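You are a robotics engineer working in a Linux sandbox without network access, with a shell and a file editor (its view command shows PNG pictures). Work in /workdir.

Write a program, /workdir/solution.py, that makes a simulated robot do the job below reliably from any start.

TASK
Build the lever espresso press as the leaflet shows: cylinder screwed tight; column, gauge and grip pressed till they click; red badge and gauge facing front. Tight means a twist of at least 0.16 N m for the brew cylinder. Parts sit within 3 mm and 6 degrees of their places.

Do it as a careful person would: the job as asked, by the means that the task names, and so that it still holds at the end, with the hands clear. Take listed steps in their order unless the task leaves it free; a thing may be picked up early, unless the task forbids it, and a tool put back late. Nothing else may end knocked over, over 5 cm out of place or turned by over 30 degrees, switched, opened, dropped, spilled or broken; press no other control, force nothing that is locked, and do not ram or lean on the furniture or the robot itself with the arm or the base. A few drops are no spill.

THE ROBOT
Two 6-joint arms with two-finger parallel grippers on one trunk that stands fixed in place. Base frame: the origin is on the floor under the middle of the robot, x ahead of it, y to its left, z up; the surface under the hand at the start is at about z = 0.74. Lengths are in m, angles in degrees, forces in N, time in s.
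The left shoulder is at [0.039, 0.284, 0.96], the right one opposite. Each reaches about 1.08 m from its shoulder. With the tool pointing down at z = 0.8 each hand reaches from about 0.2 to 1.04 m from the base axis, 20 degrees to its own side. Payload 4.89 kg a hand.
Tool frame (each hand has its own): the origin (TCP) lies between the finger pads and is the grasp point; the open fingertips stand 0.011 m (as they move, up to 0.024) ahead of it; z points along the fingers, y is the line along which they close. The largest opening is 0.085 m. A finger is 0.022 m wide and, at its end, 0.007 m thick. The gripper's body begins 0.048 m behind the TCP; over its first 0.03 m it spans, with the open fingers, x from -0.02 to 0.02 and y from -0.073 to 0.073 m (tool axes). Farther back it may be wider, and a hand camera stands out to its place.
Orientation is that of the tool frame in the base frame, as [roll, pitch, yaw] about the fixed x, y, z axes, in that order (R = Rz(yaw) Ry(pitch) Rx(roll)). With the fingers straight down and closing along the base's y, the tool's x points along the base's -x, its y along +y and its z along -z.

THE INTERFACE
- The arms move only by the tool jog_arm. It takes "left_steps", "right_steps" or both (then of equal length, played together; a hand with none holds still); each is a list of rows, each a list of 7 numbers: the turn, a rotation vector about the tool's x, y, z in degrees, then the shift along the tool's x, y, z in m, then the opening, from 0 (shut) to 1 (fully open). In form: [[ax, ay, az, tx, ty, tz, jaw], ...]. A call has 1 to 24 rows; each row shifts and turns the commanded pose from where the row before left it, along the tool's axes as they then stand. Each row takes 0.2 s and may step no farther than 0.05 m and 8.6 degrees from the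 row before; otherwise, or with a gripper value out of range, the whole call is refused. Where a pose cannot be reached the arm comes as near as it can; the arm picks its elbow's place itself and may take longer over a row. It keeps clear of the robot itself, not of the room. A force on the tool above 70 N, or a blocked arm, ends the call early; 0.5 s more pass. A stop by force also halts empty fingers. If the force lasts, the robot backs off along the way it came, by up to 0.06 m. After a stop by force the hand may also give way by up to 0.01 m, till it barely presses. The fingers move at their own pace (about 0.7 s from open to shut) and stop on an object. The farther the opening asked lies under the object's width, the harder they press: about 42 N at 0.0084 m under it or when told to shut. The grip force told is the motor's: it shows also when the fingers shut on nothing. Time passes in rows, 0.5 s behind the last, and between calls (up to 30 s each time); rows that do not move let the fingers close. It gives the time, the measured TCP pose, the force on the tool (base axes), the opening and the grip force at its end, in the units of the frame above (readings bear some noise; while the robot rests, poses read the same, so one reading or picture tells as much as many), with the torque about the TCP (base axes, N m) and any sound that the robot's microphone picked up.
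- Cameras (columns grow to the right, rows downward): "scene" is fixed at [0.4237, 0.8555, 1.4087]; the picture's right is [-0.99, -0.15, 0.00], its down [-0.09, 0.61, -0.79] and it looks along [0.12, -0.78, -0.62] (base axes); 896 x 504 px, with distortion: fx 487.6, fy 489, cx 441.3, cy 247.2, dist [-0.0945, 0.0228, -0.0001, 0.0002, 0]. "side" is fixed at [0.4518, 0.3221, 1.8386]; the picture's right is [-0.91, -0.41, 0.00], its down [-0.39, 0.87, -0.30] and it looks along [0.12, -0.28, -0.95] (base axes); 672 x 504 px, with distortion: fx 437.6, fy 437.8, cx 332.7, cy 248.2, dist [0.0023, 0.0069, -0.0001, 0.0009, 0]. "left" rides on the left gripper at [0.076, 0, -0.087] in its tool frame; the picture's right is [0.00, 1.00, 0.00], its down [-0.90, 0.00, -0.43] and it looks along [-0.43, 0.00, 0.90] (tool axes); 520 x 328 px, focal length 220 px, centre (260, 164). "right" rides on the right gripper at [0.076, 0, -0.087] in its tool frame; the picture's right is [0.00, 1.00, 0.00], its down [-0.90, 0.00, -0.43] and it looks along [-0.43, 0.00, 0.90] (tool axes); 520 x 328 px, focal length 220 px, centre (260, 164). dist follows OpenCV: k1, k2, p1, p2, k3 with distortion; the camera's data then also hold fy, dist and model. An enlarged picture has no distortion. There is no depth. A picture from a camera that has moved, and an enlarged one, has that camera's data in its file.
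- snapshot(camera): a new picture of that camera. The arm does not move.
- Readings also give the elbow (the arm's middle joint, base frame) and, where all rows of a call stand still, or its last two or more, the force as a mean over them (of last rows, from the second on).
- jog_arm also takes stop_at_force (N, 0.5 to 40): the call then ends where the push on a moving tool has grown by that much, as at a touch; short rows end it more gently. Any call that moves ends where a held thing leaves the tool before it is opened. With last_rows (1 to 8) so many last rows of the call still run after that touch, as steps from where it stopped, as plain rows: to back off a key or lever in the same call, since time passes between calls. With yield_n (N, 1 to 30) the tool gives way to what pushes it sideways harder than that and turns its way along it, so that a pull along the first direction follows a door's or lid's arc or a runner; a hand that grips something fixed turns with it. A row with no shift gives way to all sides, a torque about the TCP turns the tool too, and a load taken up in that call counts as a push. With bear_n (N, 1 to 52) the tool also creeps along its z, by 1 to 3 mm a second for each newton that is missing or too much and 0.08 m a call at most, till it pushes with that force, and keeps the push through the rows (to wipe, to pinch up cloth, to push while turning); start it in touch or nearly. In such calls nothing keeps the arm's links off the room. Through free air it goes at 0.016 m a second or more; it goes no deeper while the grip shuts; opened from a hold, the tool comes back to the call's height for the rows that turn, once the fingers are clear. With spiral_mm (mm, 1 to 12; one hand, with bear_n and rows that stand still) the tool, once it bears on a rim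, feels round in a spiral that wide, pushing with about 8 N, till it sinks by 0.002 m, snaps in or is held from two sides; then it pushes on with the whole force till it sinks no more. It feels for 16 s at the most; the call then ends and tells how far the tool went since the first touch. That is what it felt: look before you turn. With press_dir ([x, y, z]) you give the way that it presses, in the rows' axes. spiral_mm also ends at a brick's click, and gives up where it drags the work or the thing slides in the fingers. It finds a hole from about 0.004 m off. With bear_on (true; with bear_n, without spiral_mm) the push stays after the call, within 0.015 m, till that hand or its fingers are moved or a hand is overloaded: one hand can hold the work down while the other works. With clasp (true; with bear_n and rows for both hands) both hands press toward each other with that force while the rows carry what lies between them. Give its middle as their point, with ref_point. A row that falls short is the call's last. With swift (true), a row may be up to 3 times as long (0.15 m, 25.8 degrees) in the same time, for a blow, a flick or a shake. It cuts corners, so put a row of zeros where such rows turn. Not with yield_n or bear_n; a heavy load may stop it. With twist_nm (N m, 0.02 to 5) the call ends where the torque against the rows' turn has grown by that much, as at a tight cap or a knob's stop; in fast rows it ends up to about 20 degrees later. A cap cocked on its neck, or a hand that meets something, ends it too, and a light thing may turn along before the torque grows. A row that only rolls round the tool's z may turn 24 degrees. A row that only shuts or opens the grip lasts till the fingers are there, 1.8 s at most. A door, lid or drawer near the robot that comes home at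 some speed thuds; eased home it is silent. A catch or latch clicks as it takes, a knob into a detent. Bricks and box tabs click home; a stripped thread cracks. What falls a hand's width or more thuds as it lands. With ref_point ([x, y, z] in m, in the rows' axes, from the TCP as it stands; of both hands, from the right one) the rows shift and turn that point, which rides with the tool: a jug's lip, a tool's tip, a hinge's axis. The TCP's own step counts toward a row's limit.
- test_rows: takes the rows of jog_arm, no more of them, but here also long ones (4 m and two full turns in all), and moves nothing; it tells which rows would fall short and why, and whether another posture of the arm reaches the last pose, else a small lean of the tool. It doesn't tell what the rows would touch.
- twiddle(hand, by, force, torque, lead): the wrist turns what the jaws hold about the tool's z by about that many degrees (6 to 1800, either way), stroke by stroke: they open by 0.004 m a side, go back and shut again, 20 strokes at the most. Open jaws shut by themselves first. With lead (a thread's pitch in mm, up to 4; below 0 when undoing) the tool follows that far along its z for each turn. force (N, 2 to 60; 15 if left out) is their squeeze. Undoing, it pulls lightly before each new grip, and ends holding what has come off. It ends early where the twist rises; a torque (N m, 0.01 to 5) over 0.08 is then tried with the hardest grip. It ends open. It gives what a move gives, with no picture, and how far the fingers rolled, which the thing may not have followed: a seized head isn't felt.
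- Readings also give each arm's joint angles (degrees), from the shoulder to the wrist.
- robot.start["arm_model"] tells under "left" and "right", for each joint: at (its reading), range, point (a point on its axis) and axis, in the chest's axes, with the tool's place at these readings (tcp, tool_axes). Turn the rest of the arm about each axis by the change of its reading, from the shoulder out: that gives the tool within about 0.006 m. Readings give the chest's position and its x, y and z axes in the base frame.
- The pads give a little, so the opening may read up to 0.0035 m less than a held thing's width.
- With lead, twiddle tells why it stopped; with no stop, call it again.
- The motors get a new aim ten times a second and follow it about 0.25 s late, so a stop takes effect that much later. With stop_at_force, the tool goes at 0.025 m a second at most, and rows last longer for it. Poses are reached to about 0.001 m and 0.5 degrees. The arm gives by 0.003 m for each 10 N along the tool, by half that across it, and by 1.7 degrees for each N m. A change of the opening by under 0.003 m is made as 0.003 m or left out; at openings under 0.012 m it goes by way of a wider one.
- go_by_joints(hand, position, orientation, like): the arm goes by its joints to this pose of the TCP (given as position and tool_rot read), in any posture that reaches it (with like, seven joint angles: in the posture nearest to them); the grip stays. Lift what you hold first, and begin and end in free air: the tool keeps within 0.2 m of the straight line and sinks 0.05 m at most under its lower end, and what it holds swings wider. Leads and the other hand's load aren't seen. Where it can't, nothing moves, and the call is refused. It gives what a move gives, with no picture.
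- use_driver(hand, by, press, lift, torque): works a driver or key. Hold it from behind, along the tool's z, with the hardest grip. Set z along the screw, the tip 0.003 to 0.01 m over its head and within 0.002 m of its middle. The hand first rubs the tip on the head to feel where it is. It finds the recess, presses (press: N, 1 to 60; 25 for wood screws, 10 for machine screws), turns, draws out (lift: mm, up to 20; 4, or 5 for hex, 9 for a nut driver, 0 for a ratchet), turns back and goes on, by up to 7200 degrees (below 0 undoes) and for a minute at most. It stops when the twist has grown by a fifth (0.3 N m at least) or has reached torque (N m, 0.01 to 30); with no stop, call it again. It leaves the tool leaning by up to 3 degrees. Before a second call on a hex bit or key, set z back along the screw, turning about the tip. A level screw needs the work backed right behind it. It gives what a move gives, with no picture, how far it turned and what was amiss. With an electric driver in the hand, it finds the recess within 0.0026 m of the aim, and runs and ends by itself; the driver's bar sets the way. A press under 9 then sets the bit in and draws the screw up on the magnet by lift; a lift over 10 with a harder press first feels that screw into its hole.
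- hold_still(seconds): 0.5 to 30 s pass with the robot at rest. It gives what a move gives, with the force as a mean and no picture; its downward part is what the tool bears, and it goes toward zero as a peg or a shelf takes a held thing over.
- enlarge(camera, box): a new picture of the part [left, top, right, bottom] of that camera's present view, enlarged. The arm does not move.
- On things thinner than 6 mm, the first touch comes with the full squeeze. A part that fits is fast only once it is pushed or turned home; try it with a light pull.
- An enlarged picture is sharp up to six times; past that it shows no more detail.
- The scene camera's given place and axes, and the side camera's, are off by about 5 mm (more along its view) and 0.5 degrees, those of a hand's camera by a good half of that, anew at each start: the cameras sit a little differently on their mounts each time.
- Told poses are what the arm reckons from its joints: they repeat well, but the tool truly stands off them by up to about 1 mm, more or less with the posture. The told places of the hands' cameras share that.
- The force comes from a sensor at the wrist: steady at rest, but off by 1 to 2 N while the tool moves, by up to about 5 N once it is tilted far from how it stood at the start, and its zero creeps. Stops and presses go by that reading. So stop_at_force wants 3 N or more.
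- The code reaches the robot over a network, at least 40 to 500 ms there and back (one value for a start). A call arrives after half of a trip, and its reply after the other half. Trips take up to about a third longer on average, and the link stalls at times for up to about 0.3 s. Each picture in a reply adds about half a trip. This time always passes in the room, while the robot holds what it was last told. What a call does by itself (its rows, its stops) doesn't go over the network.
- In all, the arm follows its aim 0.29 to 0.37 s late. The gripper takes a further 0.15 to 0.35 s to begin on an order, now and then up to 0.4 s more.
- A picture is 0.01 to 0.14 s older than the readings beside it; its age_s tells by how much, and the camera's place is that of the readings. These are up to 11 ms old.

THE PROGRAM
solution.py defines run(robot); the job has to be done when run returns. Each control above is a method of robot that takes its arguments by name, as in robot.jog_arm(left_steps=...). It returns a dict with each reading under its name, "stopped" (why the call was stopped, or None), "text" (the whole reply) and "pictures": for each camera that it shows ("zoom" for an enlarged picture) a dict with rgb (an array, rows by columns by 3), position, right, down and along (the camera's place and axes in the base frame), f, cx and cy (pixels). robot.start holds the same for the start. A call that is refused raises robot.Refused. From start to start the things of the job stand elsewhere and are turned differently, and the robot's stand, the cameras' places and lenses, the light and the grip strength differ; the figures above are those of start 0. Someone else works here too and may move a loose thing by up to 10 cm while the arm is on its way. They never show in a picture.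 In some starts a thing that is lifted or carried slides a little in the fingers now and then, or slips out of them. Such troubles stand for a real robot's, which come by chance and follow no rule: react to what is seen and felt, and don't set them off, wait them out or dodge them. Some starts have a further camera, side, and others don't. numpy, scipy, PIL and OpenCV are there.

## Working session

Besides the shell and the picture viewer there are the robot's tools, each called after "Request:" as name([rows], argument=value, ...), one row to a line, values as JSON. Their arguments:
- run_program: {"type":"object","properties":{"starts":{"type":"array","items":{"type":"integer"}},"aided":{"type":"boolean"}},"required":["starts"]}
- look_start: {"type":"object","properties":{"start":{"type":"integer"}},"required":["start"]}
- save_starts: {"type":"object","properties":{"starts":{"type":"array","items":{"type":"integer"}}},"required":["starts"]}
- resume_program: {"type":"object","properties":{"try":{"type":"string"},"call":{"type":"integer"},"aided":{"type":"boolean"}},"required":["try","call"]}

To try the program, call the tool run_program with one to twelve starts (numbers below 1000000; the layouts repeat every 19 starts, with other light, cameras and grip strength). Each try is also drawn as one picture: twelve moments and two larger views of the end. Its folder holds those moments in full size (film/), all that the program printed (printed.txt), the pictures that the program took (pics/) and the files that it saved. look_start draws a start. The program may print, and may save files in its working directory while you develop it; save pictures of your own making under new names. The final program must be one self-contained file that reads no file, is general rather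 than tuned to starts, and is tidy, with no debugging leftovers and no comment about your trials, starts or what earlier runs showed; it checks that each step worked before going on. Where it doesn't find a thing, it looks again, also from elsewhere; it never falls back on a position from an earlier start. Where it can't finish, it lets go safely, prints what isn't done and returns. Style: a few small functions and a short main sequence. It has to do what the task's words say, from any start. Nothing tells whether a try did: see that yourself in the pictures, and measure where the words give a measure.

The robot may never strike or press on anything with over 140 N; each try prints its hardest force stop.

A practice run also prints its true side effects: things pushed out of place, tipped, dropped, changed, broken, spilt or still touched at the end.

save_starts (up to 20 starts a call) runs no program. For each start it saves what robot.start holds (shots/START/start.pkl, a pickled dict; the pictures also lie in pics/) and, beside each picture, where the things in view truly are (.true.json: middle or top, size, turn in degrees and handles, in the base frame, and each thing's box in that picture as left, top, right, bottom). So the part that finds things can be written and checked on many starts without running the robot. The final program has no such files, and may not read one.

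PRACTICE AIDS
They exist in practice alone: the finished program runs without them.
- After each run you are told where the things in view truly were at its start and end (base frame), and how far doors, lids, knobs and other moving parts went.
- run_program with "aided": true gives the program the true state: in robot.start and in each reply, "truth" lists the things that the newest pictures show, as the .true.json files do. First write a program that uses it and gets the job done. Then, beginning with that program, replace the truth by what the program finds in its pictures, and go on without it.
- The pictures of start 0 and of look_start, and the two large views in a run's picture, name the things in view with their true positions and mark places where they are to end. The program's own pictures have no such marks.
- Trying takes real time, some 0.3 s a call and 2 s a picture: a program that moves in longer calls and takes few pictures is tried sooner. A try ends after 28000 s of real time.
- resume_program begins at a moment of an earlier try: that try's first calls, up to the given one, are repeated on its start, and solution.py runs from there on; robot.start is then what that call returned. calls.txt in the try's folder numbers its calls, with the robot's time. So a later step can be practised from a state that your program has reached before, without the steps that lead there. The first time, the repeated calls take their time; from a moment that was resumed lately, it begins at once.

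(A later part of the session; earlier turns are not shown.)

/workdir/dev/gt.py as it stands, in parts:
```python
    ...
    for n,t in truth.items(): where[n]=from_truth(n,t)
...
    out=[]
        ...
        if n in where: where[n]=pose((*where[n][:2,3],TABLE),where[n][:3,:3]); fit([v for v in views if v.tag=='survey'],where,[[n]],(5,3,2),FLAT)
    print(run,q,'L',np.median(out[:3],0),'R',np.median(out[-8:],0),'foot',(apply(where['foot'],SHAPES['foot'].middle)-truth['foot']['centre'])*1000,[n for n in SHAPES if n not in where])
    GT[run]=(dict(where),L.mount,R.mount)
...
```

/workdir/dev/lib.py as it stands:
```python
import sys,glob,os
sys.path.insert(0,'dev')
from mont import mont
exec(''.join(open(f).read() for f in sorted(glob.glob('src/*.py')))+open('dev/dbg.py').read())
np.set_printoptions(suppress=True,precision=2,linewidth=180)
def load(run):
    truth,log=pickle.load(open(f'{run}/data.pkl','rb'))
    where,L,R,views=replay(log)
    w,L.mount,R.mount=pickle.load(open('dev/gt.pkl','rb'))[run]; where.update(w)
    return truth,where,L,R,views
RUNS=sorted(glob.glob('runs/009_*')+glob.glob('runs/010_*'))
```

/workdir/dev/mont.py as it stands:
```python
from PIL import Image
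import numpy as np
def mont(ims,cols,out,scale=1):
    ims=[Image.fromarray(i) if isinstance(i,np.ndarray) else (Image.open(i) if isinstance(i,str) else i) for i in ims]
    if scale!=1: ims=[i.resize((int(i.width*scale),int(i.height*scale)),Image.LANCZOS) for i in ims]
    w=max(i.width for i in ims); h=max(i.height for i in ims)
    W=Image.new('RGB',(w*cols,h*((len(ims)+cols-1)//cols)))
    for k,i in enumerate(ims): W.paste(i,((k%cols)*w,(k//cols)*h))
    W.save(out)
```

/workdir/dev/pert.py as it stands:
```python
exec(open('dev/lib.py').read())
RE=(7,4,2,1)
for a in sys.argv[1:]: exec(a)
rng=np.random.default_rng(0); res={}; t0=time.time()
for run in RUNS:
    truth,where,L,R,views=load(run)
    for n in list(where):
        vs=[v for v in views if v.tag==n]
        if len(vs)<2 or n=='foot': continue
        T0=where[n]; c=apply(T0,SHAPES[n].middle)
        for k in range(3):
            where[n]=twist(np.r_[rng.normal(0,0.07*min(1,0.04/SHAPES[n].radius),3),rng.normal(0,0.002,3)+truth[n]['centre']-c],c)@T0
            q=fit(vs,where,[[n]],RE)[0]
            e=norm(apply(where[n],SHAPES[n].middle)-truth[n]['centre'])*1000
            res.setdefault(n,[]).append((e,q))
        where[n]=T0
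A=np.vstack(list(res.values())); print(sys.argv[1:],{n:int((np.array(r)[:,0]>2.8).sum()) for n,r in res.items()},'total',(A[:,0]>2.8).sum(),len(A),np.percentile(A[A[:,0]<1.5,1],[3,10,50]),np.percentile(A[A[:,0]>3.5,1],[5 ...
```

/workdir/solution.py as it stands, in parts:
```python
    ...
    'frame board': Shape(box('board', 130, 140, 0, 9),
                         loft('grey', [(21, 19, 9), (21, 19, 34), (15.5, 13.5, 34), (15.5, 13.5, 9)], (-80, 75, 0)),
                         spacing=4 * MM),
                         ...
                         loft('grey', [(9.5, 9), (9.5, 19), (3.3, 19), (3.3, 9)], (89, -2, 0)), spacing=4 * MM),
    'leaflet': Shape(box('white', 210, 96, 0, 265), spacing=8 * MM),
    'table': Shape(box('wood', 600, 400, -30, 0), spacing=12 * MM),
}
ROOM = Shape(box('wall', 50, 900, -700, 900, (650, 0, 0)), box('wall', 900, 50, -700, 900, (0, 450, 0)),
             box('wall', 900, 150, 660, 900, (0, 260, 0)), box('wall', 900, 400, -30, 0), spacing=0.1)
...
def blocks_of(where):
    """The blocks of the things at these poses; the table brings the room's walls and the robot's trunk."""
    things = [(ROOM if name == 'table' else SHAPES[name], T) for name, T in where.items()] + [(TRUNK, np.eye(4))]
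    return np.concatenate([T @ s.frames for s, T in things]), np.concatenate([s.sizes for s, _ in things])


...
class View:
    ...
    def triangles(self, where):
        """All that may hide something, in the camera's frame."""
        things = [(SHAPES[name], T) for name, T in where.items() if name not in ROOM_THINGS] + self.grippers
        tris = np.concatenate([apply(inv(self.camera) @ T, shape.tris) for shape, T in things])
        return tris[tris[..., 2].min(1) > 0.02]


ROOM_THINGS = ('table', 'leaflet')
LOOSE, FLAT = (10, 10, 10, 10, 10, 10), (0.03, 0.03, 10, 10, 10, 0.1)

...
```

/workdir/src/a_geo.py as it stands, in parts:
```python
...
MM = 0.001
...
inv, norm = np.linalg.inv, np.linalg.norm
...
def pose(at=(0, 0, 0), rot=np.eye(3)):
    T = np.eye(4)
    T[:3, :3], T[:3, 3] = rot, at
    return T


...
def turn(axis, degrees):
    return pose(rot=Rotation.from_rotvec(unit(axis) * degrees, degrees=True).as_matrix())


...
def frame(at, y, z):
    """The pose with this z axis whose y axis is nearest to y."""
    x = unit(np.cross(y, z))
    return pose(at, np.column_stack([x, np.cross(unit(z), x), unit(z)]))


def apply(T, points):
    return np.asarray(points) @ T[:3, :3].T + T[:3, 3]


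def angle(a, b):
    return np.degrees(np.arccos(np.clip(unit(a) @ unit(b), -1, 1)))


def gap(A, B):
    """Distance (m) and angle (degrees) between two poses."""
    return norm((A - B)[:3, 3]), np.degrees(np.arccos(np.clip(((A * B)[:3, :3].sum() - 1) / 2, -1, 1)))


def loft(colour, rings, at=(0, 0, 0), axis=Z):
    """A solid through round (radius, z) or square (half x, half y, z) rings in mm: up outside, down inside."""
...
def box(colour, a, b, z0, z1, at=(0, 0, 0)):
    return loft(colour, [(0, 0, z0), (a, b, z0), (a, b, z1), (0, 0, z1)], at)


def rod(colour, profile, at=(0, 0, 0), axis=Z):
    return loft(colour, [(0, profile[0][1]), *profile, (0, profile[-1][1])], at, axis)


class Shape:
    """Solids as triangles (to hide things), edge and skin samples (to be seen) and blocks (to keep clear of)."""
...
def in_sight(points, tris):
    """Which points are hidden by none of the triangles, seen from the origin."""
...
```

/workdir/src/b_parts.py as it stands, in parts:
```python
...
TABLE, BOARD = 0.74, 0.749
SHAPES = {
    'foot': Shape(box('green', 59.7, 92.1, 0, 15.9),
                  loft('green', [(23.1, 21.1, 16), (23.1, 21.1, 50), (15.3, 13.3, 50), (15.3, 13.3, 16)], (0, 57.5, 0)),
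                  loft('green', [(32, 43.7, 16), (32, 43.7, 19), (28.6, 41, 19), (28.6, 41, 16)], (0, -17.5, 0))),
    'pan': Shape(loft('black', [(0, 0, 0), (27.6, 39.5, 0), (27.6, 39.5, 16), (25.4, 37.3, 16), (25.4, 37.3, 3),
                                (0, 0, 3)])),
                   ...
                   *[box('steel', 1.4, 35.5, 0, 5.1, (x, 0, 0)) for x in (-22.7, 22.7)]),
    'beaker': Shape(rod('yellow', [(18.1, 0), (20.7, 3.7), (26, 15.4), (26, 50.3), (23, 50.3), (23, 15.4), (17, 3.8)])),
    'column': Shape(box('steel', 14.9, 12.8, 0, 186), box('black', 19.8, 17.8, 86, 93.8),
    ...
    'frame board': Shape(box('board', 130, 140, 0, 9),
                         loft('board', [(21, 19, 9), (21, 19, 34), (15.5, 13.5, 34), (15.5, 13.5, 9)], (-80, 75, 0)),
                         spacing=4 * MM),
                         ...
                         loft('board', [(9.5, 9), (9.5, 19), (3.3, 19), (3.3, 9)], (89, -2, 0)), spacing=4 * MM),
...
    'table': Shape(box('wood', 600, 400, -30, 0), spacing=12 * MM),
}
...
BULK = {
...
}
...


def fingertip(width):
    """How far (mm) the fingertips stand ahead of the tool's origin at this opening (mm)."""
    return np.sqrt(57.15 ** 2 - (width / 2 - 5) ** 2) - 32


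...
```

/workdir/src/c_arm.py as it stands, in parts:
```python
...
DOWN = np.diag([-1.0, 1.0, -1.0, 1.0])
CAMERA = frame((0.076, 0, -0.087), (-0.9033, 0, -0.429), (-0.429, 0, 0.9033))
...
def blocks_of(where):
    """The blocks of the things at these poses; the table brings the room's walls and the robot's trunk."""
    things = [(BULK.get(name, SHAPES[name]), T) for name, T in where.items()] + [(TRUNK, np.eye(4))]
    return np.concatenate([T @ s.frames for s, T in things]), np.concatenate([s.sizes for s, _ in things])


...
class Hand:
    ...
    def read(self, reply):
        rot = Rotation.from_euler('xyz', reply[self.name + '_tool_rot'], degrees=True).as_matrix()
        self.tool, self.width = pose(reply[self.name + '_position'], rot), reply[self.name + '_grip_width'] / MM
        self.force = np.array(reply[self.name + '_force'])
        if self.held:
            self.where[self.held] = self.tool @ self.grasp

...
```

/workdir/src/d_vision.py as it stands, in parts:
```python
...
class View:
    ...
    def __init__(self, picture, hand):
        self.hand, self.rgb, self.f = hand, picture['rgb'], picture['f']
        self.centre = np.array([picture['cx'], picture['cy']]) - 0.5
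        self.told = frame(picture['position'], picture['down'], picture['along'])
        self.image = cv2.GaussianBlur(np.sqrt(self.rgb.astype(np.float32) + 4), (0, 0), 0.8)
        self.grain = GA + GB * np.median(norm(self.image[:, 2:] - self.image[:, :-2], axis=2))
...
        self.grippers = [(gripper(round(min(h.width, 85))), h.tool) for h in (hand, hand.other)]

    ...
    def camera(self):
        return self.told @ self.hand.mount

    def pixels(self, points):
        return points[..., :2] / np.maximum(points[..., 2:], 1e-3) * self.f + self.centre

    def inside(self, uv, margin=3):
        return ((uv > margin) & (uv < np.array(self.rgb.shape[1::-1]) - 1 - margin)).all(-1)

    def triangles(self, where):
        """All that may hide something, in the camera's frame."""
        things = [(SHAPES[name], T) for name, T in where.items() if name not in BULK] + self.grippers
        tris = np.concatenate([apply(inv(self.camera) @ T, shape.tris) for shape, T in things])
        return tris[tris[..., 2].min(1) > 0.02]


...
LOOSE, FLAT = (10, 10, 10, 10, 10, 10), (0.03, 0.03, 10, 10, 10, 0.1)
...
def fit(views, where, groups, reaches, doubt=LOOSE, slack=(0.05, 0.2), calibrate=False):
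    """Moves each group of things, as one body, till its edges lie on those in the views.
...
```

```bash
cd /workdir; python3 - <<'E'
p='src/b_parts.py'; s=open(p).read()
s=s.replace("""    'leaflet': Shape(box('white', 210, 96, 0, 265), spacing=8 * MM),
""","""    'leaflet': Shape(box('paper', 210, 15, 0, 1, (0, 15, 0)), spacing=8 * MM),
""")
a=s.index("ROOM = Shape("); b=s.index("def fingertip")
s=s[:a]+"""# What has to be kept clear of where only a part of it is looked for: walls, shelf and the leaning sheet.
BULK = {
    'table': Shape(box('wall', 50, 900, -700, 900, (650, 0, 0)), box('wall', 900, 50, -700, 900, (0, 450, 0)),
                   box('wall', 900, 150, 660, 900, (0, 260, 0)), box('wall', 900, 400, -30, 0), spacing=0.1),
    'leaflet': Shape(*[box('paper', 225, 100 - z / 5, z, z + 55, (0, 92 + z / 5, 0)) for z in range(0, 275, 55)],
                     spacing=0.1),
}
ROUND = ('beaker', 'basket', 'plate', 'cylinder', 'sleeve', 'piston', 'pin', 'grip')
TWOFOLD = ('pan', 'grate', 'lever')
# Which of its axes may point up while a thing lies loose, in the order in which the things are sought.
RESTS = {'foot': [Z], 'arm': [Z, -Z], 'beaker': [Z, Y, -Z], 'cylinder': [Z, Y, -Z], 'column': [Y, -Y, X, -X],
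         'grate': [Z, -Z], 'pan': [Z, -Z], 'grip': [Y], 'lever': [Y, X], 'basket': [Z, Y, -Z], 'sleeve': [Z, Y],
         'plate': [Z, -Z], 'piston': [Z, Y - Z / 5], 'gauge': [Y, -Y], 'pin': [Y, Z]}
# Mean and spread of log(red / green), log(blue / green) and log brightness, against the table's.
COLOURS = {'wood': (0.09, -0.04, 0.1, 0.04, 0.05, 0.25), 'board': (-0.17, 0.23, 0.15, 0.03, 0.04, 0.25),
           'steel': (-0.09, 0.18, 0.45, 0.05, 0.06, 0.45), 'black': (-0.08, 0.18, -0.75, 0.07, 0.07, 0.3),
           'green': (-0.5, -0.02, -0.1, 0.16, 0.1, 0.4), 'yellow': (0.07, -0.9, 0.05, 0.1, 0.45, 0.4),
           'brass': (0.1, -0.65, 0.15, 0.13, 0.2, 0.5), 'brown': (0.23, -0.05, -0.35, 0.08, 0.1, 0.3),
           'copper': (0.4, -0.2, -0.25, 0.15, 0.15, 0.5), 'red': (0.8, 0.15, -0.3, 0.25, 0.2, 0.5),
           'paper': (-0.06, 0.08, 0.35, 0.04, 0.06, 0.35)}


"""+s[b:]
s=s.replace("loft('grey'","loft('board'")
s=s.replace("""rod('yellow', [(18.1, 0), (20.7, 3.7), (26, 15.4), (26, 50.3), (23, 50.3), (23, 15.4), (17, 3.8)])),""","""loft('yellow', [(0, 0), (18.1, 0), (20.7, 3.7), (26, 15.4), (26, 50.3), (23, 50.3), (0, 3)])),""") if False else s
open(p,'w').write(s)
p='src/c_arm.py'; s=open(p).read()
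s=s.replace("(ROOM if name == 'table' else SHAPES[name], T)","(BULK.get(name, SHAPES[name]), T)")
open(p,'w').write(s)
p='src/d_vision.py'; s=open(p).read()
s=s.replace("ROOM_THINGS = ('table', 'leaflet')\n","").replace("ROOM_THINGS","BULK")
open(p,'w').write(s)
E
cat > src/e_search.py <<'E'


# ---------------------------------------------------------------- searching the table

CELL, LEVELS = 3 * MM, TABLE + np.arange(0, 0.081, 0.008)


def tint(view):
    """The picture's log(red / green), log(blue / green) and log brightness, against the table's."""
    log = np.log(cv2.blur(view.rgb, (3, 3)) + np.float32(4)) - view.hand.table_colour
    return np.dstack([log[..., 0] - log[..., 1], log[..., 2] - log[..., 1], log.mean(2)]).astype(np.float32)


def likeness(tints, colour):
    """From 0 to 1: how well these tints suit a colour, and how much better than the table and the boards."""
    def near(name):
        mean, spread = np.split(np.float32(COLOURS[name]), 2)
        return np.exp(-0.5 * (((tints - mean) / spread) ** 2).sum(-1))
    return near(colour) / (near(colour) + 0.03 + sum(0.5 * near(other) for other in {'wood', 'board'} - {colour}))


class Layers:
    """The views laid over each other in level planes: an edge or colour stays sharp at its true height."""

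    def __init__(self, views, low, high):
        self.low, self.size = np.array(low), np.ceil(np.subtract(high, low) / CELL).astype(int)
        self.tints, self.edges, self.maps = [], [], {}
        images = [cv2.GaussianBlur(np.dstack([view.image, tint(view)]), (0, 0), 0.8) for view in views]
        for z in LEVELS:
            total = sum(self.lay(view, image, z) for view, image in zip(views, images))
            mean = total[..., :5] / np.maximum(total[..., 5:], 1)
            self.tints.append(mean[..., :3])
            self.edges.append(cv2.GaussianBlur(mean[..., 3:], (0, 0), 0.7))

    def lay(self, view, image, z):
        """Per cell: tint, edge direction (as a doubled angle) and 1 where the view covers it."""
        cells = np.dstack([*(np.indices(self.size) * CELL + self.low[:, None, None]), np.full(self.size, z)])
        uv = view.pixels(apply(inv(view.camera), cells)).astype(np.float32)
        flat = np.dstack([cv2.remap(part.copy(), uv, None, cv2.INTER_LINEAR) for part in np.split(image, 2, 2)])
        dx, dy = np.gradient(flat[..., :3], axis=(0, 1))
        xx, yy, xy = (dx * dx).sum(2), (dy * dy).sum(2), (dx * dy).sum(2)
        scale = xx + yy + 0.6 ** 2
        return np.dstack([flat[..., 3:], (yy - xx) / scale, -2 * xy / scale, np.ones_like(xx)]) * view.inside(uv, 5)[..., None]

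    def map(self, level, kind):
        """How well each cell of a level suits a colour, or an edge in one of twelve directions."""
        if (level, kind) not in self.maps:
            if kind in COLOURS:
                self.maps[level, kind] = likeness(self.tints[level], kind)
            else:
                self.maps[level, kind] = self.edges[level] @ np.float32([np.cos(kind * np.pi / 6), np.sin(kind * np.pi / 6)])
        return self.maps[level, kind]

    def scores(self, points, kinds, weights):
        """For each cell: how well these samples suit when they are shifted there."""
        total, (n, m) = np.zeros(self.size, np.float32), self.size
        levels = np.abs(points[:, 2:] - LEVELS).argmin(1)
        for (i, j), level, kind, weight in zip(np.rint(points[:, :2] / CELL).astype(int), levels, kinds, weights):
            if abs(i) < n and abs(j) < m:
                part = total[max(-i, 0):n - max(i, 0), max(-j, 0):m - max(j, 0)]
                cv2.scaleAdd(self.map(level, kind)[max(i, 0):n + min(i, 0), max(j, 0):m + min(j, 0)], weight, part, part)
        return total

    def guesses(self, name, T, yaws):
        """The best place, and its score, of a thing that rests like T, for each of these turns."""
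        shape, eye = SHAPES[name], pose(Z * (TABLE + 0.5)) @ DOWN @ T
        tris = apply(eye, shape.tris)
        edges = spread_out(shape.edges(eye, tris), 56 + int(150 * shape.radius), shape.weights)
        skin = np.flatnonzero(in_sight(apply(eye, shape.skin), tris) & (shape.normals @ T[2, :3] > 0.3))[:20]
        weights = [1 / len(edges)] * len(edges) + [0.5 / len(skin)] * len(skin)
        for yaw in yaws:
            P = turn(Z, yaw) @ T
            along = shape.tangents[edges] @ P[:3, :3].T
            kinds = np.rint(np.arctan2(along[:, 1], along[:, 0]) * 12 / np.pi).astype(int) % 12
            scores = self.scores(apply(P, np.vstack([shape.points[edges], shape.skin[skin]])),
                                 [*kinds, *shape.colours[skin]], weights)
            scores[self.taken] = 0
            cell = np.unravel_index(scores.argmax(), scores.shape)
            yield scores[cell], pose((*(self.low + np.array(cell) * CELL), 0)) @ P

    def keep_off(self, where):
        """Rules out the cells that these things take up."""
        self.taken = np.zeros(self.size, np.uint8)
        for name, T in where.items():
            cells = (apply(T, SHAPES[name].hull)[:, 1::-1] - self.low[::-1]) / CELL
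            cv2.fillConvexPoly(self.taken, cv2.convexHull(cells.astype(np.int32)), 1)
        self.taken = self.taken > 0


def spread_out(indices, count, weights):
    total = np.cumsum(weights[indices])
    return indices[np.searchsorted(total, (np.arange(count) + 0.5) / count * total[-1])]


def resting(name, up, height=TABLE):
    """The pose of a thing that has its middle over the origin and this axis up, and touches that height."""
    T = inv(frame((0, 0, 0), X + Y if abs(up[2]) > 0.5 else Z, up)) @ pose(-SHAPES[name].middle)
    return pose(Z * (height - apply(T, SHAPES[name].points)[:, 2].min())) @ T


def candidates(layers, name):
    """The likeliest poses of a loose part, best first and no two alike."""
    shape, found, kept = SHAPES[name], [], []
    for up in RESTS[name]:
        upright = name in ROUND and abs(up[2]) == 1
        span = 180 if name in TWOFOLD and abs(up[2]) == 1 else 360
        yaws = [0] if upright else np.arange(0, span, min(15, 0.45 / shape.radius))
        found += layers.guesses(name, resting(name, up, TABLE if name == 'foot' else BOARD - 0.003), yaws)
        for lean in (0.25, 0.5) if upright else ():
            found += layers.guesses(name, resting(name, up + lean * X), range(0, 360, 45))
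    for score, T in sorted(found, key=lambda guess: -guess[0]):
        if all(max(np.divide(offset(name, T, other), (0.006, 20))) > 1 for other in kept):
            kept.append(T)
    return kept[:8]


def symmetries(name, count=24):
    n = count if name in ROUND else 2 if name in TWOFOLD else 1
    return [turn(Z, 360 * k / n) for k in range(n)]


def offset(name, A, B):
    """Distance and angle between two poses of a part, not counting turns that leave it the same."""
    distance = norm(apply(A, SHAPES[name].middle) - apply(B, SHAPES[name].middle))
    return distance, angle(A[:3, 2], B[:3, 2]) if name in ROUND else min(gap(A @ S, B)[1] for S in symmetries(name))


def colour_match(views, where, name):
    shape, scores = SHAPES[name], [0]
    for view in views:
        points = apply(inv(view.camera) @ where[name], shape.skin[:300])
        uv = view.pixels(points)
        seen = view.inside(uv) & in_sight(points, view.triangles(where))
        for colour in set(shape.colours[:300][seen]):
            u, v = np.rint(uv[seen & (shape.colours[:300] == colour)]).astype(int).T
            scores += [*likeness(view.tints[v, u], colour)]
    return np.mean(scores)


def best_fit(views, where, name, starts, doubt=LOOSE):
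    """Fits a thing from each of these poses, keeps the best and returns how well it suits."""
    results = []
    for T in starts:
        middle = apply(T, SHAPES[name].middle)
        showing = [view for view in views if view.inside(view.pixels(apply(inv(view.camera), middle)), 15)]
        showing = sorted(showing, key=lambda view: norm(view.camera[:3, 3] - middle) / view.f)[:4]
        nearby = {other: P for other, P in where.items() if gap(P, T)[0] < 0.25} | {name: T}
        if showing:
            edges = fit(showing, nearby, [[name]], (10, 5, 2.5, 1.2), doubt)[0]
            results.append((edges + 0.3 * colour_match(showing, nearby, name), nearby[name], edges))
    score, where[name], edges = max(results, key=lambda result: result[0], default=(0, starts[0], 0))
    global DEBUG; DEBUG = results
    return score
E
sed -i 's/^        self.grippers = \[/        self.tints = None\n&/' src/d_vision.py
cat > dev/det.py <<'E'
exec(open('dev/lib.py').read())
for run in RUNS[int(sys.argv[1])::2]:
    truth,gt,L,R,views=load(run); t0=time.time()
    sv=[v for v in views if v.tag=='survey']
    for h in(L,R): h.table_colour=np.median(np.log(np.vstack([v.rgb.reshape(-1,3)[::50] for v in sv if v.hand is h])+4.),0).astype(np.float32)
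    for v in sv: v.tints=tint(v)
    lay=Layers(sv,(0.15,-0.76),(1.1,0.66)); t1=time.time(); where={}; lay.keep_off({}); out=[]
    for n,yaws in [('table',[-90]),('leaflet',range(-120,-59,3)),('lever board',range(-105,-74,3)),('frame board',range(-105,-74,3))]:
        T=pose(Z*TABLE); s,P=max(lay.guesses(n,T,yaws),key=lambda g:g[0])
        out.append(f"{n} {s:.2f} {P[:2,3].round(3)}"+(f" {(apply(P,(0,.096*(n=='leaflet'),0))[:2]-truth[n]['centre'][:2])*1000} {gap(P,gt[n])[1]:.0f}" if n in truth else ''))
    print(run,*out,sep=' | '); out=[]; tc=0
    for n in RESTS:
        lay.keep_off(where); t=time.time(); c=candidates(lay,n); tc+=time.time()-t
        s=best_fit(sv,where,n,c); d,a=offset(n,where[n],gt[n])
        ok=[i for i,r in enumerate(DEBUG) if offset(n,r[1],gt[n])[0]<.004 and offset(n,r[1],gt[n])[1]<10]
        wrong=max([r[0] for r in DEBUG if offset(n,r[1],gt[n])[0]>.012 or offset(n,r[1],gt[n])[1]>40],default=0)
        out.append(f"{n}:{ok[0] if ok else '-'} {s:.2f}/{wrong:.2f}"+(f" BAD({d*1000:.0f},{a:.0f})" if d>.004 or a>10 else ''))
    print('  ',*out,sep=' '); print('   t',round(t1-t0),round(tc),round(time.time()-t1-tc),flush=True)
E
export OMP_NUM_THREADS=1 OPENBLAS_NUM_THREADS=1; python3 dev/det.py 0 > /tmp/d0 2>&1 & python3 dev/det.py 1 > /tmp/d1 2>&1; wait; cat /tmp/d0 /tmp/d1
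```

```text
runs/009_start0 | table 0.55 [0.84 0.01] | leaflet 0.69 [ 0.91 -0.17] [0.9  0.04] 1 | lever board 0.74 [ 0.65 -0.24] [-1.  2.] 0 | frame board 0.76 [ 0.65 -0.24] [ -16. -551.] 3
   foot:- 0.88/0.72 BAD(4,1) arm:0 0.83/0.75 beaker:2 1.07/1.07 BAD(3,177) cylinder:0 0.96/0.61 column:2 0.98/0.96 grate:- 0.80/0.80 BAD(15,173) pan:1 1.04/1.04 BAD(2,179) grip:0 0.96/0.68 lever:- 0.98/0.80 BAD(4,1) basket:- 0.56/0.56 BAD(821,132) sleeve:0 0.95/0.95 BAD(791,98) plate:0 1.11/0.76 piston:- 0.98/0.60 BAD(4,1) gauge:- 0.56/0.56 BAD(388,162) pin:1 0.91/0.67
   t 5 5 10
runs/010_start1 | table 0.53 [0.89 0.  ] | leaflet 0.60 [0.17 0.37] [-777.  520.] 9 | lever board 0.81 [ 0.71 -0.25] [ 0. -2.] 1 | frame board 0.78 [0.68 0.32] [-1. -1.] 1
   foot:0 0.90/0.69 arm:0 0.96/0.61 beaker:0 1.02/0.85 cylinder:0 0.95/0.57 column:2 0.83/0.81 grate:0 1.16/1.07 pan:1 0.93/0.93 BAD(3,179) grip:1 1.06/0.94 lever:- 1.05/0.99 BAD(4,11) basket:0 0.97/0.61 sleeve:0 0.92/0.42 plate:0 1.14/0.81 piston:0 1.03/0.00 gauge:1 0.86/0.86 pin:- 0.86/0.57 BAD(6,5)
   t 3 5 10
runs/010_start2 | table 0.58 [0.89 0.01] | leaflet 0.61 [0.16 0.4 ] | lever board 0.80 [ 0.73 -0.23] [0. 0.] 1 | frame board 0.78 [0.69 0.3 ] [-3.  1.] 1
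   foot:- 0.86/0.72 BAD(6,1) arm:0 0.94/0.62 beaker:0 1.05/0.79 cylinder:0 0.88/0.60 column:1 0.92/0.90 grate:- 1.07/0.74 BAD(6,3) pan:- 1.02/1.02 BAD(2,174) grip:0 1.03/0.96 lever:- 1.08/0.88 BAD(5,13) basket:3 0.92/0.74 sleeve:0 1.00/0.56 plate:0 1.21/0.91 BAD(4,4) piston:- 0.58/0.58 BAD(540,68) gauge:2 0.88/0.88 BAD(4,180) pin:- 0.84/0.80 BAD(9,6)
   t 3 5 10
runs/010_start4 | table 0.54 [0.85 0.01] | leaflet 0.76 [ 0.86 -0.14] [3. 1.] 1 | lever board 0.80 [ 0.65 -0.24] [-1.  2.] 1 | frame board 0.78 [ 0.65 -0.24] [   5. -558.] 8
   foot:0 0.92/0.68 arm:0 0.98/0.70 beaker:0 1.00/0.85 cylinder:0 0.96/0.63 column:2 0.86/0.85 grate:0 1.18/0.81 pan:1 0.98/0.98 BAD(2,177) grip:0 0.98/0.84 lever:0 1.04/0.87 basket:- 0.73/0.73 BAD(560,93) sleeve:0 1.00/0.30 plate:0 1.18/0.87 piston:0 1.06/0.00 gauge:- 0.68/0.68 BAD(1187,170) pin:2 0.94/0.67
   t 4 5 12
runs/010_start6 | table 0.56 [ 0.89 -0.1 ] | leaflet 0.67 [ 0.94 -0.32] [  3. -48.] 0 | lever board 0.84 [ 0.71 -0.35] [0. 1.] 0 | frame board 0.78 [0.71 0.18] [ 0. -1.] 1
   foot:0 0.97/0.73 arm:0 1.01/0.72 beaker:0 1.06/0.79 cylinder:0 0.98/0.67 column:2 0.92/0.92 BAD(1,175) grate:0 1.15/0.99 pan:1 0.90/0.87 grip:0 1.04/1.04 BAD(2,176) lever:- 1.08/1.01 BAD(5,14) basket:2 0.97/0.69 sleeve:0 1.06/0.43 plate:0 1.10/0.78 piston:0 1.00/0.00 gauge:- 0.74/0.74 BAD(1166,168) pin:5 0.87/0.66
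   t 4 5 11
runs/010_start9 | table 0.73 [0.6 0. ] | leaflet 0.79 [ 0.64 -0.24] [ 3.73 -4.15] 0 | lever board 0.88 [0.41 0.31] [  0. 555.] 6 | frame board 0.86 [0.41 0.31] [ 0. -2.] 0
   foot:0 0.92/0.70 arm:0 0.94/0.60 beaker:0 1.04/0.69 cylinder:0 0.87/0.61 column:- 0.85/0.85 BAD(7,93) grate:- 0.79/0.79 BAD(7,179) pan:- 0.90/0.90 BAD(3,180) grip:- 0.69/0.69 BAD(5,176) lever:0 0.79/0.72 basket:0 0.86/0.65 sleeve:0 0.95/0.60 plate:0 0.96/0.76 BAD(8,23) piston:- 0.47/0.47 BAD(1193,93) gauge:1 0.76/0.74 pin:- 0.54/0.54 BAD(19,80)
   t 4 6 12
runs/009_start7 | table 0.68 [ 0.69 -0.05] | leaflet 0.70 [ 0.74 -0.26] [-0.18 -6.98] 2 | lever board 0.84 [ 0.52 -0.29] [-3.  1.] 1 | frame board 0.78 [0.48 0.27] [-5.  2.] 1
   foot:0 0.83/0.65 arm:0 0.95/0.62 beaker:0 0.87/0.60 cylinder:0 0.87/0.55 column:2 0.81/0.71 grate:0 1.09/0.89 pan:1 0.88/0.88 BAD(2,178) grip:0 0.91/0.85 lever:- 0.88/0.81 BAD(7,7) basket:- 0.89/0.73 BAD(6,1) sleeve:- 0.67/0.02 BAD(9,3) plate:- 1.00/0.71 BAD(6,5) piston:- 0.66/0.66 BAD(851,81) gauge:0 0.83/0.83 pin:- 0.80/0.57 BAD(4,7)
   t 5 5 12
runs/010_start10 | table 0.71 [0.69 0.01] | leaflet 0.75 [ 0.73 -0.26] [ 0.9  -4.04] 1 | lever board 0.90 [0.5  0.29] [ -4. 533.] 3 | frame board 0.89 [0.5  0.29] [-2. -2.] 1
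   foot:0 0.96/0.66 arm:0 0.95/0.70 beaker:0 1.01/0.78 cylinder:0 0.87/0.61 column:1 0.92/0.92 grate:0 1.15/0.78 pan:1 0.96/0.96 BAD(3,174) grip:0 1.05/0.88 lever:0 0.96/0.96 BAD(399,102) basket:0 0.95/0.64 sleeve:0 0.95/0.70 plate:0 1.13/0.81 piston:0 1.06/0.47 gauge:5 0.87/0.87 pin:- 0.81/0.66 BAD(4,5)
   t 3 5 10
runs/010_start3 | table 0.71 [0.74 0.01] | leaflet 0.80 [ 0.78 -0.1 ] [-1.  1.] 0 | lever board 0.84 [ 0.58 -0.25] [-1.  1.] 1 | frame board 0.76 [ 0.58 -0.25] [ -12. -552.] 5
   foot:0 0.92/0.69 arm:0 1.00/0.67 beaker:0 1.04/0.86 cylinder:0 0.89/0.58 column:1 0.89/0.88 grate:0 1.15/1.09 pan:1 1.08/1.08 BAD(2,178) grip:0 0.99/0.84 lever:0 0.98/0.83 basket:0 0.93/0.64 sleeve:0 0.83/0.59 plate:0 0.89/0.65 piston:0 0.94/0.67 gauge:1 0.98/0.97 pin:3 0.84/0.64
   t 3 5 13
runs/010_start5 | table 0.54 [0.84 0.01] | leaflet 0.72 [0.16 0.37] [-704.  599.] 13 | lever board 0.80 [0.67 0.31] [  4. 543.] 4 | frame board 0.81 [0.67 0.31] [-1. -0.] 1
   foot:0 0.91/0.67 arm:0 0.97/0.69 beaker:0 1.06/0.76 cylinder:0 0.92/0.60 column:1 0.87/0.85 grate:- 1.15/0.99 BAD(4,1) pan:- 1.03/1.03 BAD(2,180) grip:1 0.94/0.80 lever:0 0.94/0.78 basket:3 0.97/0.78 sleeve:0 0.89/0.79 plate:0 1.21/0.82 BAD(4,6) piston:0 1.01/0.61 gauge:0 1.03/1.03 BAD(15,102) pin:- 0.64/0.64 BAD(16,93)
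   t 4 6 12
runs/010_start8 | table 0.65 [ 0.8  -0.09] | leaflet 0.72 [ 0.82 -0.27] [ 1.9  -6.96] 2 | lever board 0.75 [ 0.61 -0.34] [-2.  3.] 1 | frame board 0.74 [0.63 0.23] [-2. -0.] 1
   foot:0 0.90/0.70 arm:0 1.03/0.69 beaker:0 1.05/0.54 cylinder:0 0.96/0.65 column:2 0.94/0.90 grate:- 0.95/0.95 BAD(3,169) pan:1 1.08/1.08 BAD(2,179) grip:0 0.90/0.90 lever:0 1.01/0.84 basket:- 0.87/0.61 BAD(3,11) sleeve:0 1.00/0.77 plate:0 1.12/0.80 piston:0 0.96/0.57 gauge:- 0.63/0.63 BAD(1264,166) pin:- 0.90/0.61 BAD(7,1)
   t 4 6 12
```

```bash
cd /workdir
python3 - <<'E'
exec(open('dev/lib.py').read())
for run in ['runs/010_start2','runs/009_start7','runs/010_start9']:
    truth,where,L,R,views=load(run); log=pickle.load(open(f'{run}/data.pkl','rb'))[1]
    print(run,log[0]['picture'].keys())
    for v,e in list(zip(views,log))[:20]:
        if v.tag not in('survey','foot'): break
        tool=v.grippers[0][1]; d=(inv(tool@CAMERA)@v.told)[:3,3]*1000
        names=[n for n in where if n not in BULK and v.inside(v.pixels(apply(inv(v.camera)@where[n],SHAPES[n].middle)),10)]
        m=v.hand.mount; w=dict(where)
        if names:
            q=fit([v],w,[names],(12,6,3,2),(1e-3,)*6,slack=(1,0.01),calibrate=True); r=Rotation.from_matrix((inv(m)@v.hand.mount)[:3,:3]).as_rotvec(degrees=True); v.hand.mount=m
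            print(v.tag,v.hand.name[0],d,e['picture'].get('age_s'),q,r,end=' | ' if v.tag=='foot' else '\n')
    print()
E
```

```text
runs/010_start2 dict_keys(['position', 'right', 'down', 'along', 'f', 'cx', 'cy', 'age_s', 'rgb'])
survey l [ 0.19 -0.39  1.11] 0.022 [0.62] [ 0.08  0.03 -0.01]
survey l [ 0.04 -0.22  1.27] 0.035 [0.74] [-0.01  0.04 -0.04]
survey l [-0.24  0.05  0.41] 0.047 [0.69] [-0.06 -0.03 -0.02]
survey l [ 0.06 -0.17  0.45] 0.043 [0.7] [ 0.05 -0.08  0.08]
survey r [1.45 0.33 1.19] 0.036 [0.61] [0.22 0.01 0.06]
survey r [1.36 0.54 0.62] 0.022 [0.64] [0.06 0.04 0.13]
survey r [1.39 0.17 0.13] 0.051 [0.68] [ 0.04 -0.14  0.02]
survey r [1.41 0.29 0.36] 0.046 [0.68] [ 0.24 -0.14  0.12]
foot l [ 0.15 -0.32  0.43] 0.042 [0.58] [0.05 0.   0.05] | foot l [-0.56 -0.27 -0.06] 0.024 [0.62] [-0.01  0.05  0.15] | foot l [0.55 0.11 0.43] 0.033 [0.56] [0.03 0.04 0.2 ] | foot l [ 0.02 -0.56  0.36] 0.015 [0.58] [-0.02 -0.03  0.13] | 
runs/009_start7 dict_keys(['position', 'right', 'down', 'along', 'f', 'cx', 'cy', 'age_s', 'rgb'])
survey l [-0.   -0.19  0.56] 0.125 [0.82] [-0.19  0.16 -0.57]
survey l [-0.1  -0.42 -0.12] 0.114 [0.78] [-0.17  0.13 -0.57]
survey l [ 0.55 -0.19  0.45] 0.121 [0.78] [-0.12 -0.04 -0.65]
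survey l [-0.2  -0.07  0.39] 0.106 [0.71] [-0.03  0.06 -0.83]
survey l [-0.    0.21  0.75] 0.112 [0.73] [-0.06  0.   -0.76]
survey l [ 0.14 -0.17  0.14] 0.102 [0.8] [-0.08  0.07 -0.91]
survey r [1.05 0.09 0.1 ] 0.124 [0.6] [-0.13 -0.02 -0.68]
survey r [1.2  0.23 0.86] 0.097 [0.53] [-0.32  0.01 -0.38]
survey r [0.95 0.85 1.41] 0.103 [0.58] [-0.2  -0.3  -0.73]
survey r [0.85 0.05 0.51] 0.115 [0.49] [-0.32 -0.18 -0.31]
survey r [1.4  0.36 0.07] 0.101 [0.58] [-0.23 -0.21 -0.37]
survey r [ 1.5  -0.12  0.25] 0.097 [0.71] [-0.1  -0.17 -0.5 ]
foot l [ 0.66 -0.26  0.43] 0.124 [0.66] [-0.13  0.1  -0.66] | foot l [-0.09 -0.44  0.37] 0.117 [0.62] [-0.    0.08  0.29] | foot l [0.24 0.44 0.75] 0.119 [0.65] [ 0.11 -0.04 -0.85] | foot l [-0.2  -0.4   0.35] 0.102 [0.65] [-0.17  0.   -0.63] | 
runs/010_start9 dict_keys(['position', 'right', 'down', 'along', 'f', 'cx', 'cy', 'age_s', 'rgb'])
survey l [ 0.2  -0.07  0.39] 0.043 [0.67] [-0.1  -0.12  0.54]
survey l [ 0.2  -0.51  0.17] 0.027 [0.71] [0.04 0.06 0.19]
survey l [-0.15 -0.21  0.45] 0.043 [0.72] [-0.06  0.01  0.43]
survey l [ 0.25 -0.02  0.49] 0.017 [0.66] [-0.1  -0.05  0.63]
survey r [1.05 0.12 0.42] 0.02 [0.73] [0.12 0.04 0.77]
survey r [1.2  0.01 0.59] 0.028 [0.75] [-0.03  0.04  0.65]
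survey r [1.08 0.83 0.38] 0.027 [0.71] [-0.03 -0.04  0.62]
survey r [1.45 0.37 0.47] 0.034 [0.73] [ 0.03 -0.02  0.7 ]
foot l [-0.14  0.32  0.59] 0.037 [0.52] [-0.08 -0.04  0.17] | foot l [-0.11 -0.41  0.28] 0.029 [0.62] [-0.05 -0.02  0.11] | foot l [-0.2  -0.01  0.72] 0.027 [0.62] [0.04 0.1  0.63] | foot l [ 0.24 -0.19  0.38] 0.019 [0.62] [-0.05  0.03  0.22] | 
```

```bash
cd /workdir; python3 - <<'E'
s=open('dev/gt.py').read()
s=s.replace("q=fit([v for v in views if v.tag=='foot'],where,[['foot']],(16,10,5,3,1.5,1),FLAT,slack=(0.6,4),calibrate=True)",
"""where.pop('leaflet',0); t0=time.time(); big={n:pose((*where[n][:2,3],TABLE),where[n][:3,:3]) for n in('foot','frame board','lever board')}
    q=fit([v for v in views if v.tag in('foot','survey')],big,[[n] for n in big],(16,10,6,3,2,1),FLAT,slack=(0.6,4),calibrate=True); where.update(big); q=(q,round(time.time()-t0,1))""")
s=s.replace(",[n for n in SHAPES if n not in where])",")")
open('dev/gt.py','w').write(s)
E
export OMP_NUM_THREADS=1 OPENBLAS_NUM_THREADS=1; python3 dev/gt.py | cut -c1-170
```

```text
runs/009_start0 (array([0.62, 0.67, 0.62]), 2.8) L [-0.27  0.11  0.58] R [-0.41  0.33 -0.61] foot [-0.05  0.68  0.2 ]
runs/009_start7 (array([0.61, 0.64, 0.6 ]), 3.9) L [-1.24  0.28  0.67] R [-0.68  0.25 -0.64] foot [-0.7   0.42 -0.31]
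runs/010_start1 (array([0.59, 0.67, 0.67]), 4.3) L [-0.15 -0.57 -0.13] R [ 0.13 -0.25 -0.03] foot [-0.24 -0.1   0.07]
runs/010_start10 (array([0.58, 0.65, 0.55]), 4.0) L [-0.84 -0.03 -0.07] R [ 0.07  0.27 -1.76] foot [ 0.14  0.29 -0.07]
runs/010_start2 (array([0.57, 0.71, 0.61]), 4.0) L [ 0.18 -0.51 -0.2 ] R [ 0.1   0.18 -0.25] foot [-0.02 -0.24  0.11]
runs/010_start3 (array([0.58, 0.65, 0.66]), 4.3) L [-0.18 -0.38  0.42] R [ 0.36  0.27 -0.16] foot [-0.49  0.12 -0.06]
runs/010_start4 (array([0.58, 0.7 , 0.73]), 4.3) L [ 0.51 -0.26  0.02] R [ 0.55  0.1  -0.18] foot [0.71 0.2  0.18]
runs/010_start5 (array([0.59, 0.71, 0.68]), 4.3) L [ 0.82 -0.02  0.59] R [ 0.17 -0.03 -0.48] foot [ 0.24 -0.16 -0.03]
runs/010_start6 (array([0.63, 0.67, 0.62]), 3.7) L [-0.36  0.11  0.44] R [ 0.58 -0.21 -0.17] foot [0.   0.41 0.02]
runs/010_start8 (array([0.6 , 0.59, 0.66]), 4.2) L [-0.64  0.31 -0.23] R [-0.04 -0.11 -0.14] foot [ 0.05 -0.12 -0.28]
runs/010_start9 (array([0.63, 0.77, 0.71]), 4.1) L [ 1.02 -0.09 -0.05] R [ 0.09 -1.07 -0.13] foot [ 0.76 -0.55  0.14]
pan [-0.17 -0.15  0.2 ] [2.22 0.84 1.07] [0.61 0.63 0.66 0.66 0.66 0.67 0.68 0.7  0.71 0.74 0.77]
grate [-0.02 -0.03  0.21] [1.24 0.75 1.03] [0.76 0.78 0.78 0.79 0.79 0.79 0.79 0.81 0.82 0.83 0.89]
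beaker [-0.56 -0.07  0.42] [4.05 0.84 4.18] [0.35 0.64 0.66 0.68 0.71 0.74 0.75 0.76 0.78 0.78 0.8 ]
arm [-0.07 -0.08  0.03] [1.54 1.08 0.6 ] [0.71 0.73 0.74 0.74 0.74 0.75 0.75 0.75 0.76 0.77 0.78]
basket [-0.17 -0.16  0.25] [0.71 1.87 0.82] [0.65 0.69 0.69 0.7  0.7  0.72 0.75 0.75 0.75 0.76 0.76]
plate [-0.05  0.08  0.35] [0.59 0.87 1.65] [0.51 0.7  0.76 0.81 0.81 0.82 0.83 0.84 0.84 0.84 0.86]
sleeve [ 0.07 -0.16 -0.03] [1.16 2.05 0.83] [0.66 0.72 0.75 0.76 0.78 0.79 0.8  0.81 0.82 0.83 0.85]
piston [-0.1  -0.14  0.14] [0.98 1.37 0.94] [0.63 0.71 0.71 0.74 0.84 0.85 0.86 0.86 0.86 0.87 0.88]
lever [ 0.18 -0.16 -1.21] [0.9  1.2  2.34] [0.7  0.72 0.73 0.74 0.75 0.77 0.77 0.8  0.8  0.83 0.87]
pin [ 1.56  0.3  -3.89] [3.42 0.79 8.05] [0.59 0.63 0.66 0.67 0.69 0.69 0.7  0.71 0.72 0.73 0.74]
column [-0.23  0.4   0.06] [1.19 5.16 1.23] [0.44 0.67 0.73 0.73 0.74 0.76 0.76 0.78 0.82 0.82 0.84]
cylinder [-0.22 -0.   -0.42] [1.3  0.79 3.22] [0.69 0.74 0.76 0.76 0.76 0.78 0.78 0.79 0.79 0.8  0.81]
gauge [-0.09 -0.27 -0.38] [0.92 1.92 1.17] [0.63 0.66 0.7  0.7  0.72 0.73 0.74 0.76 0.76 0.77 0.78]
grip [ 0.9   0.33 -1.55] [1.84 1.53 4.29] [0.6  0.72 0.73 0.76 0.79 0.8  0.81 0.81 0.82 0.82 0.84]
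```

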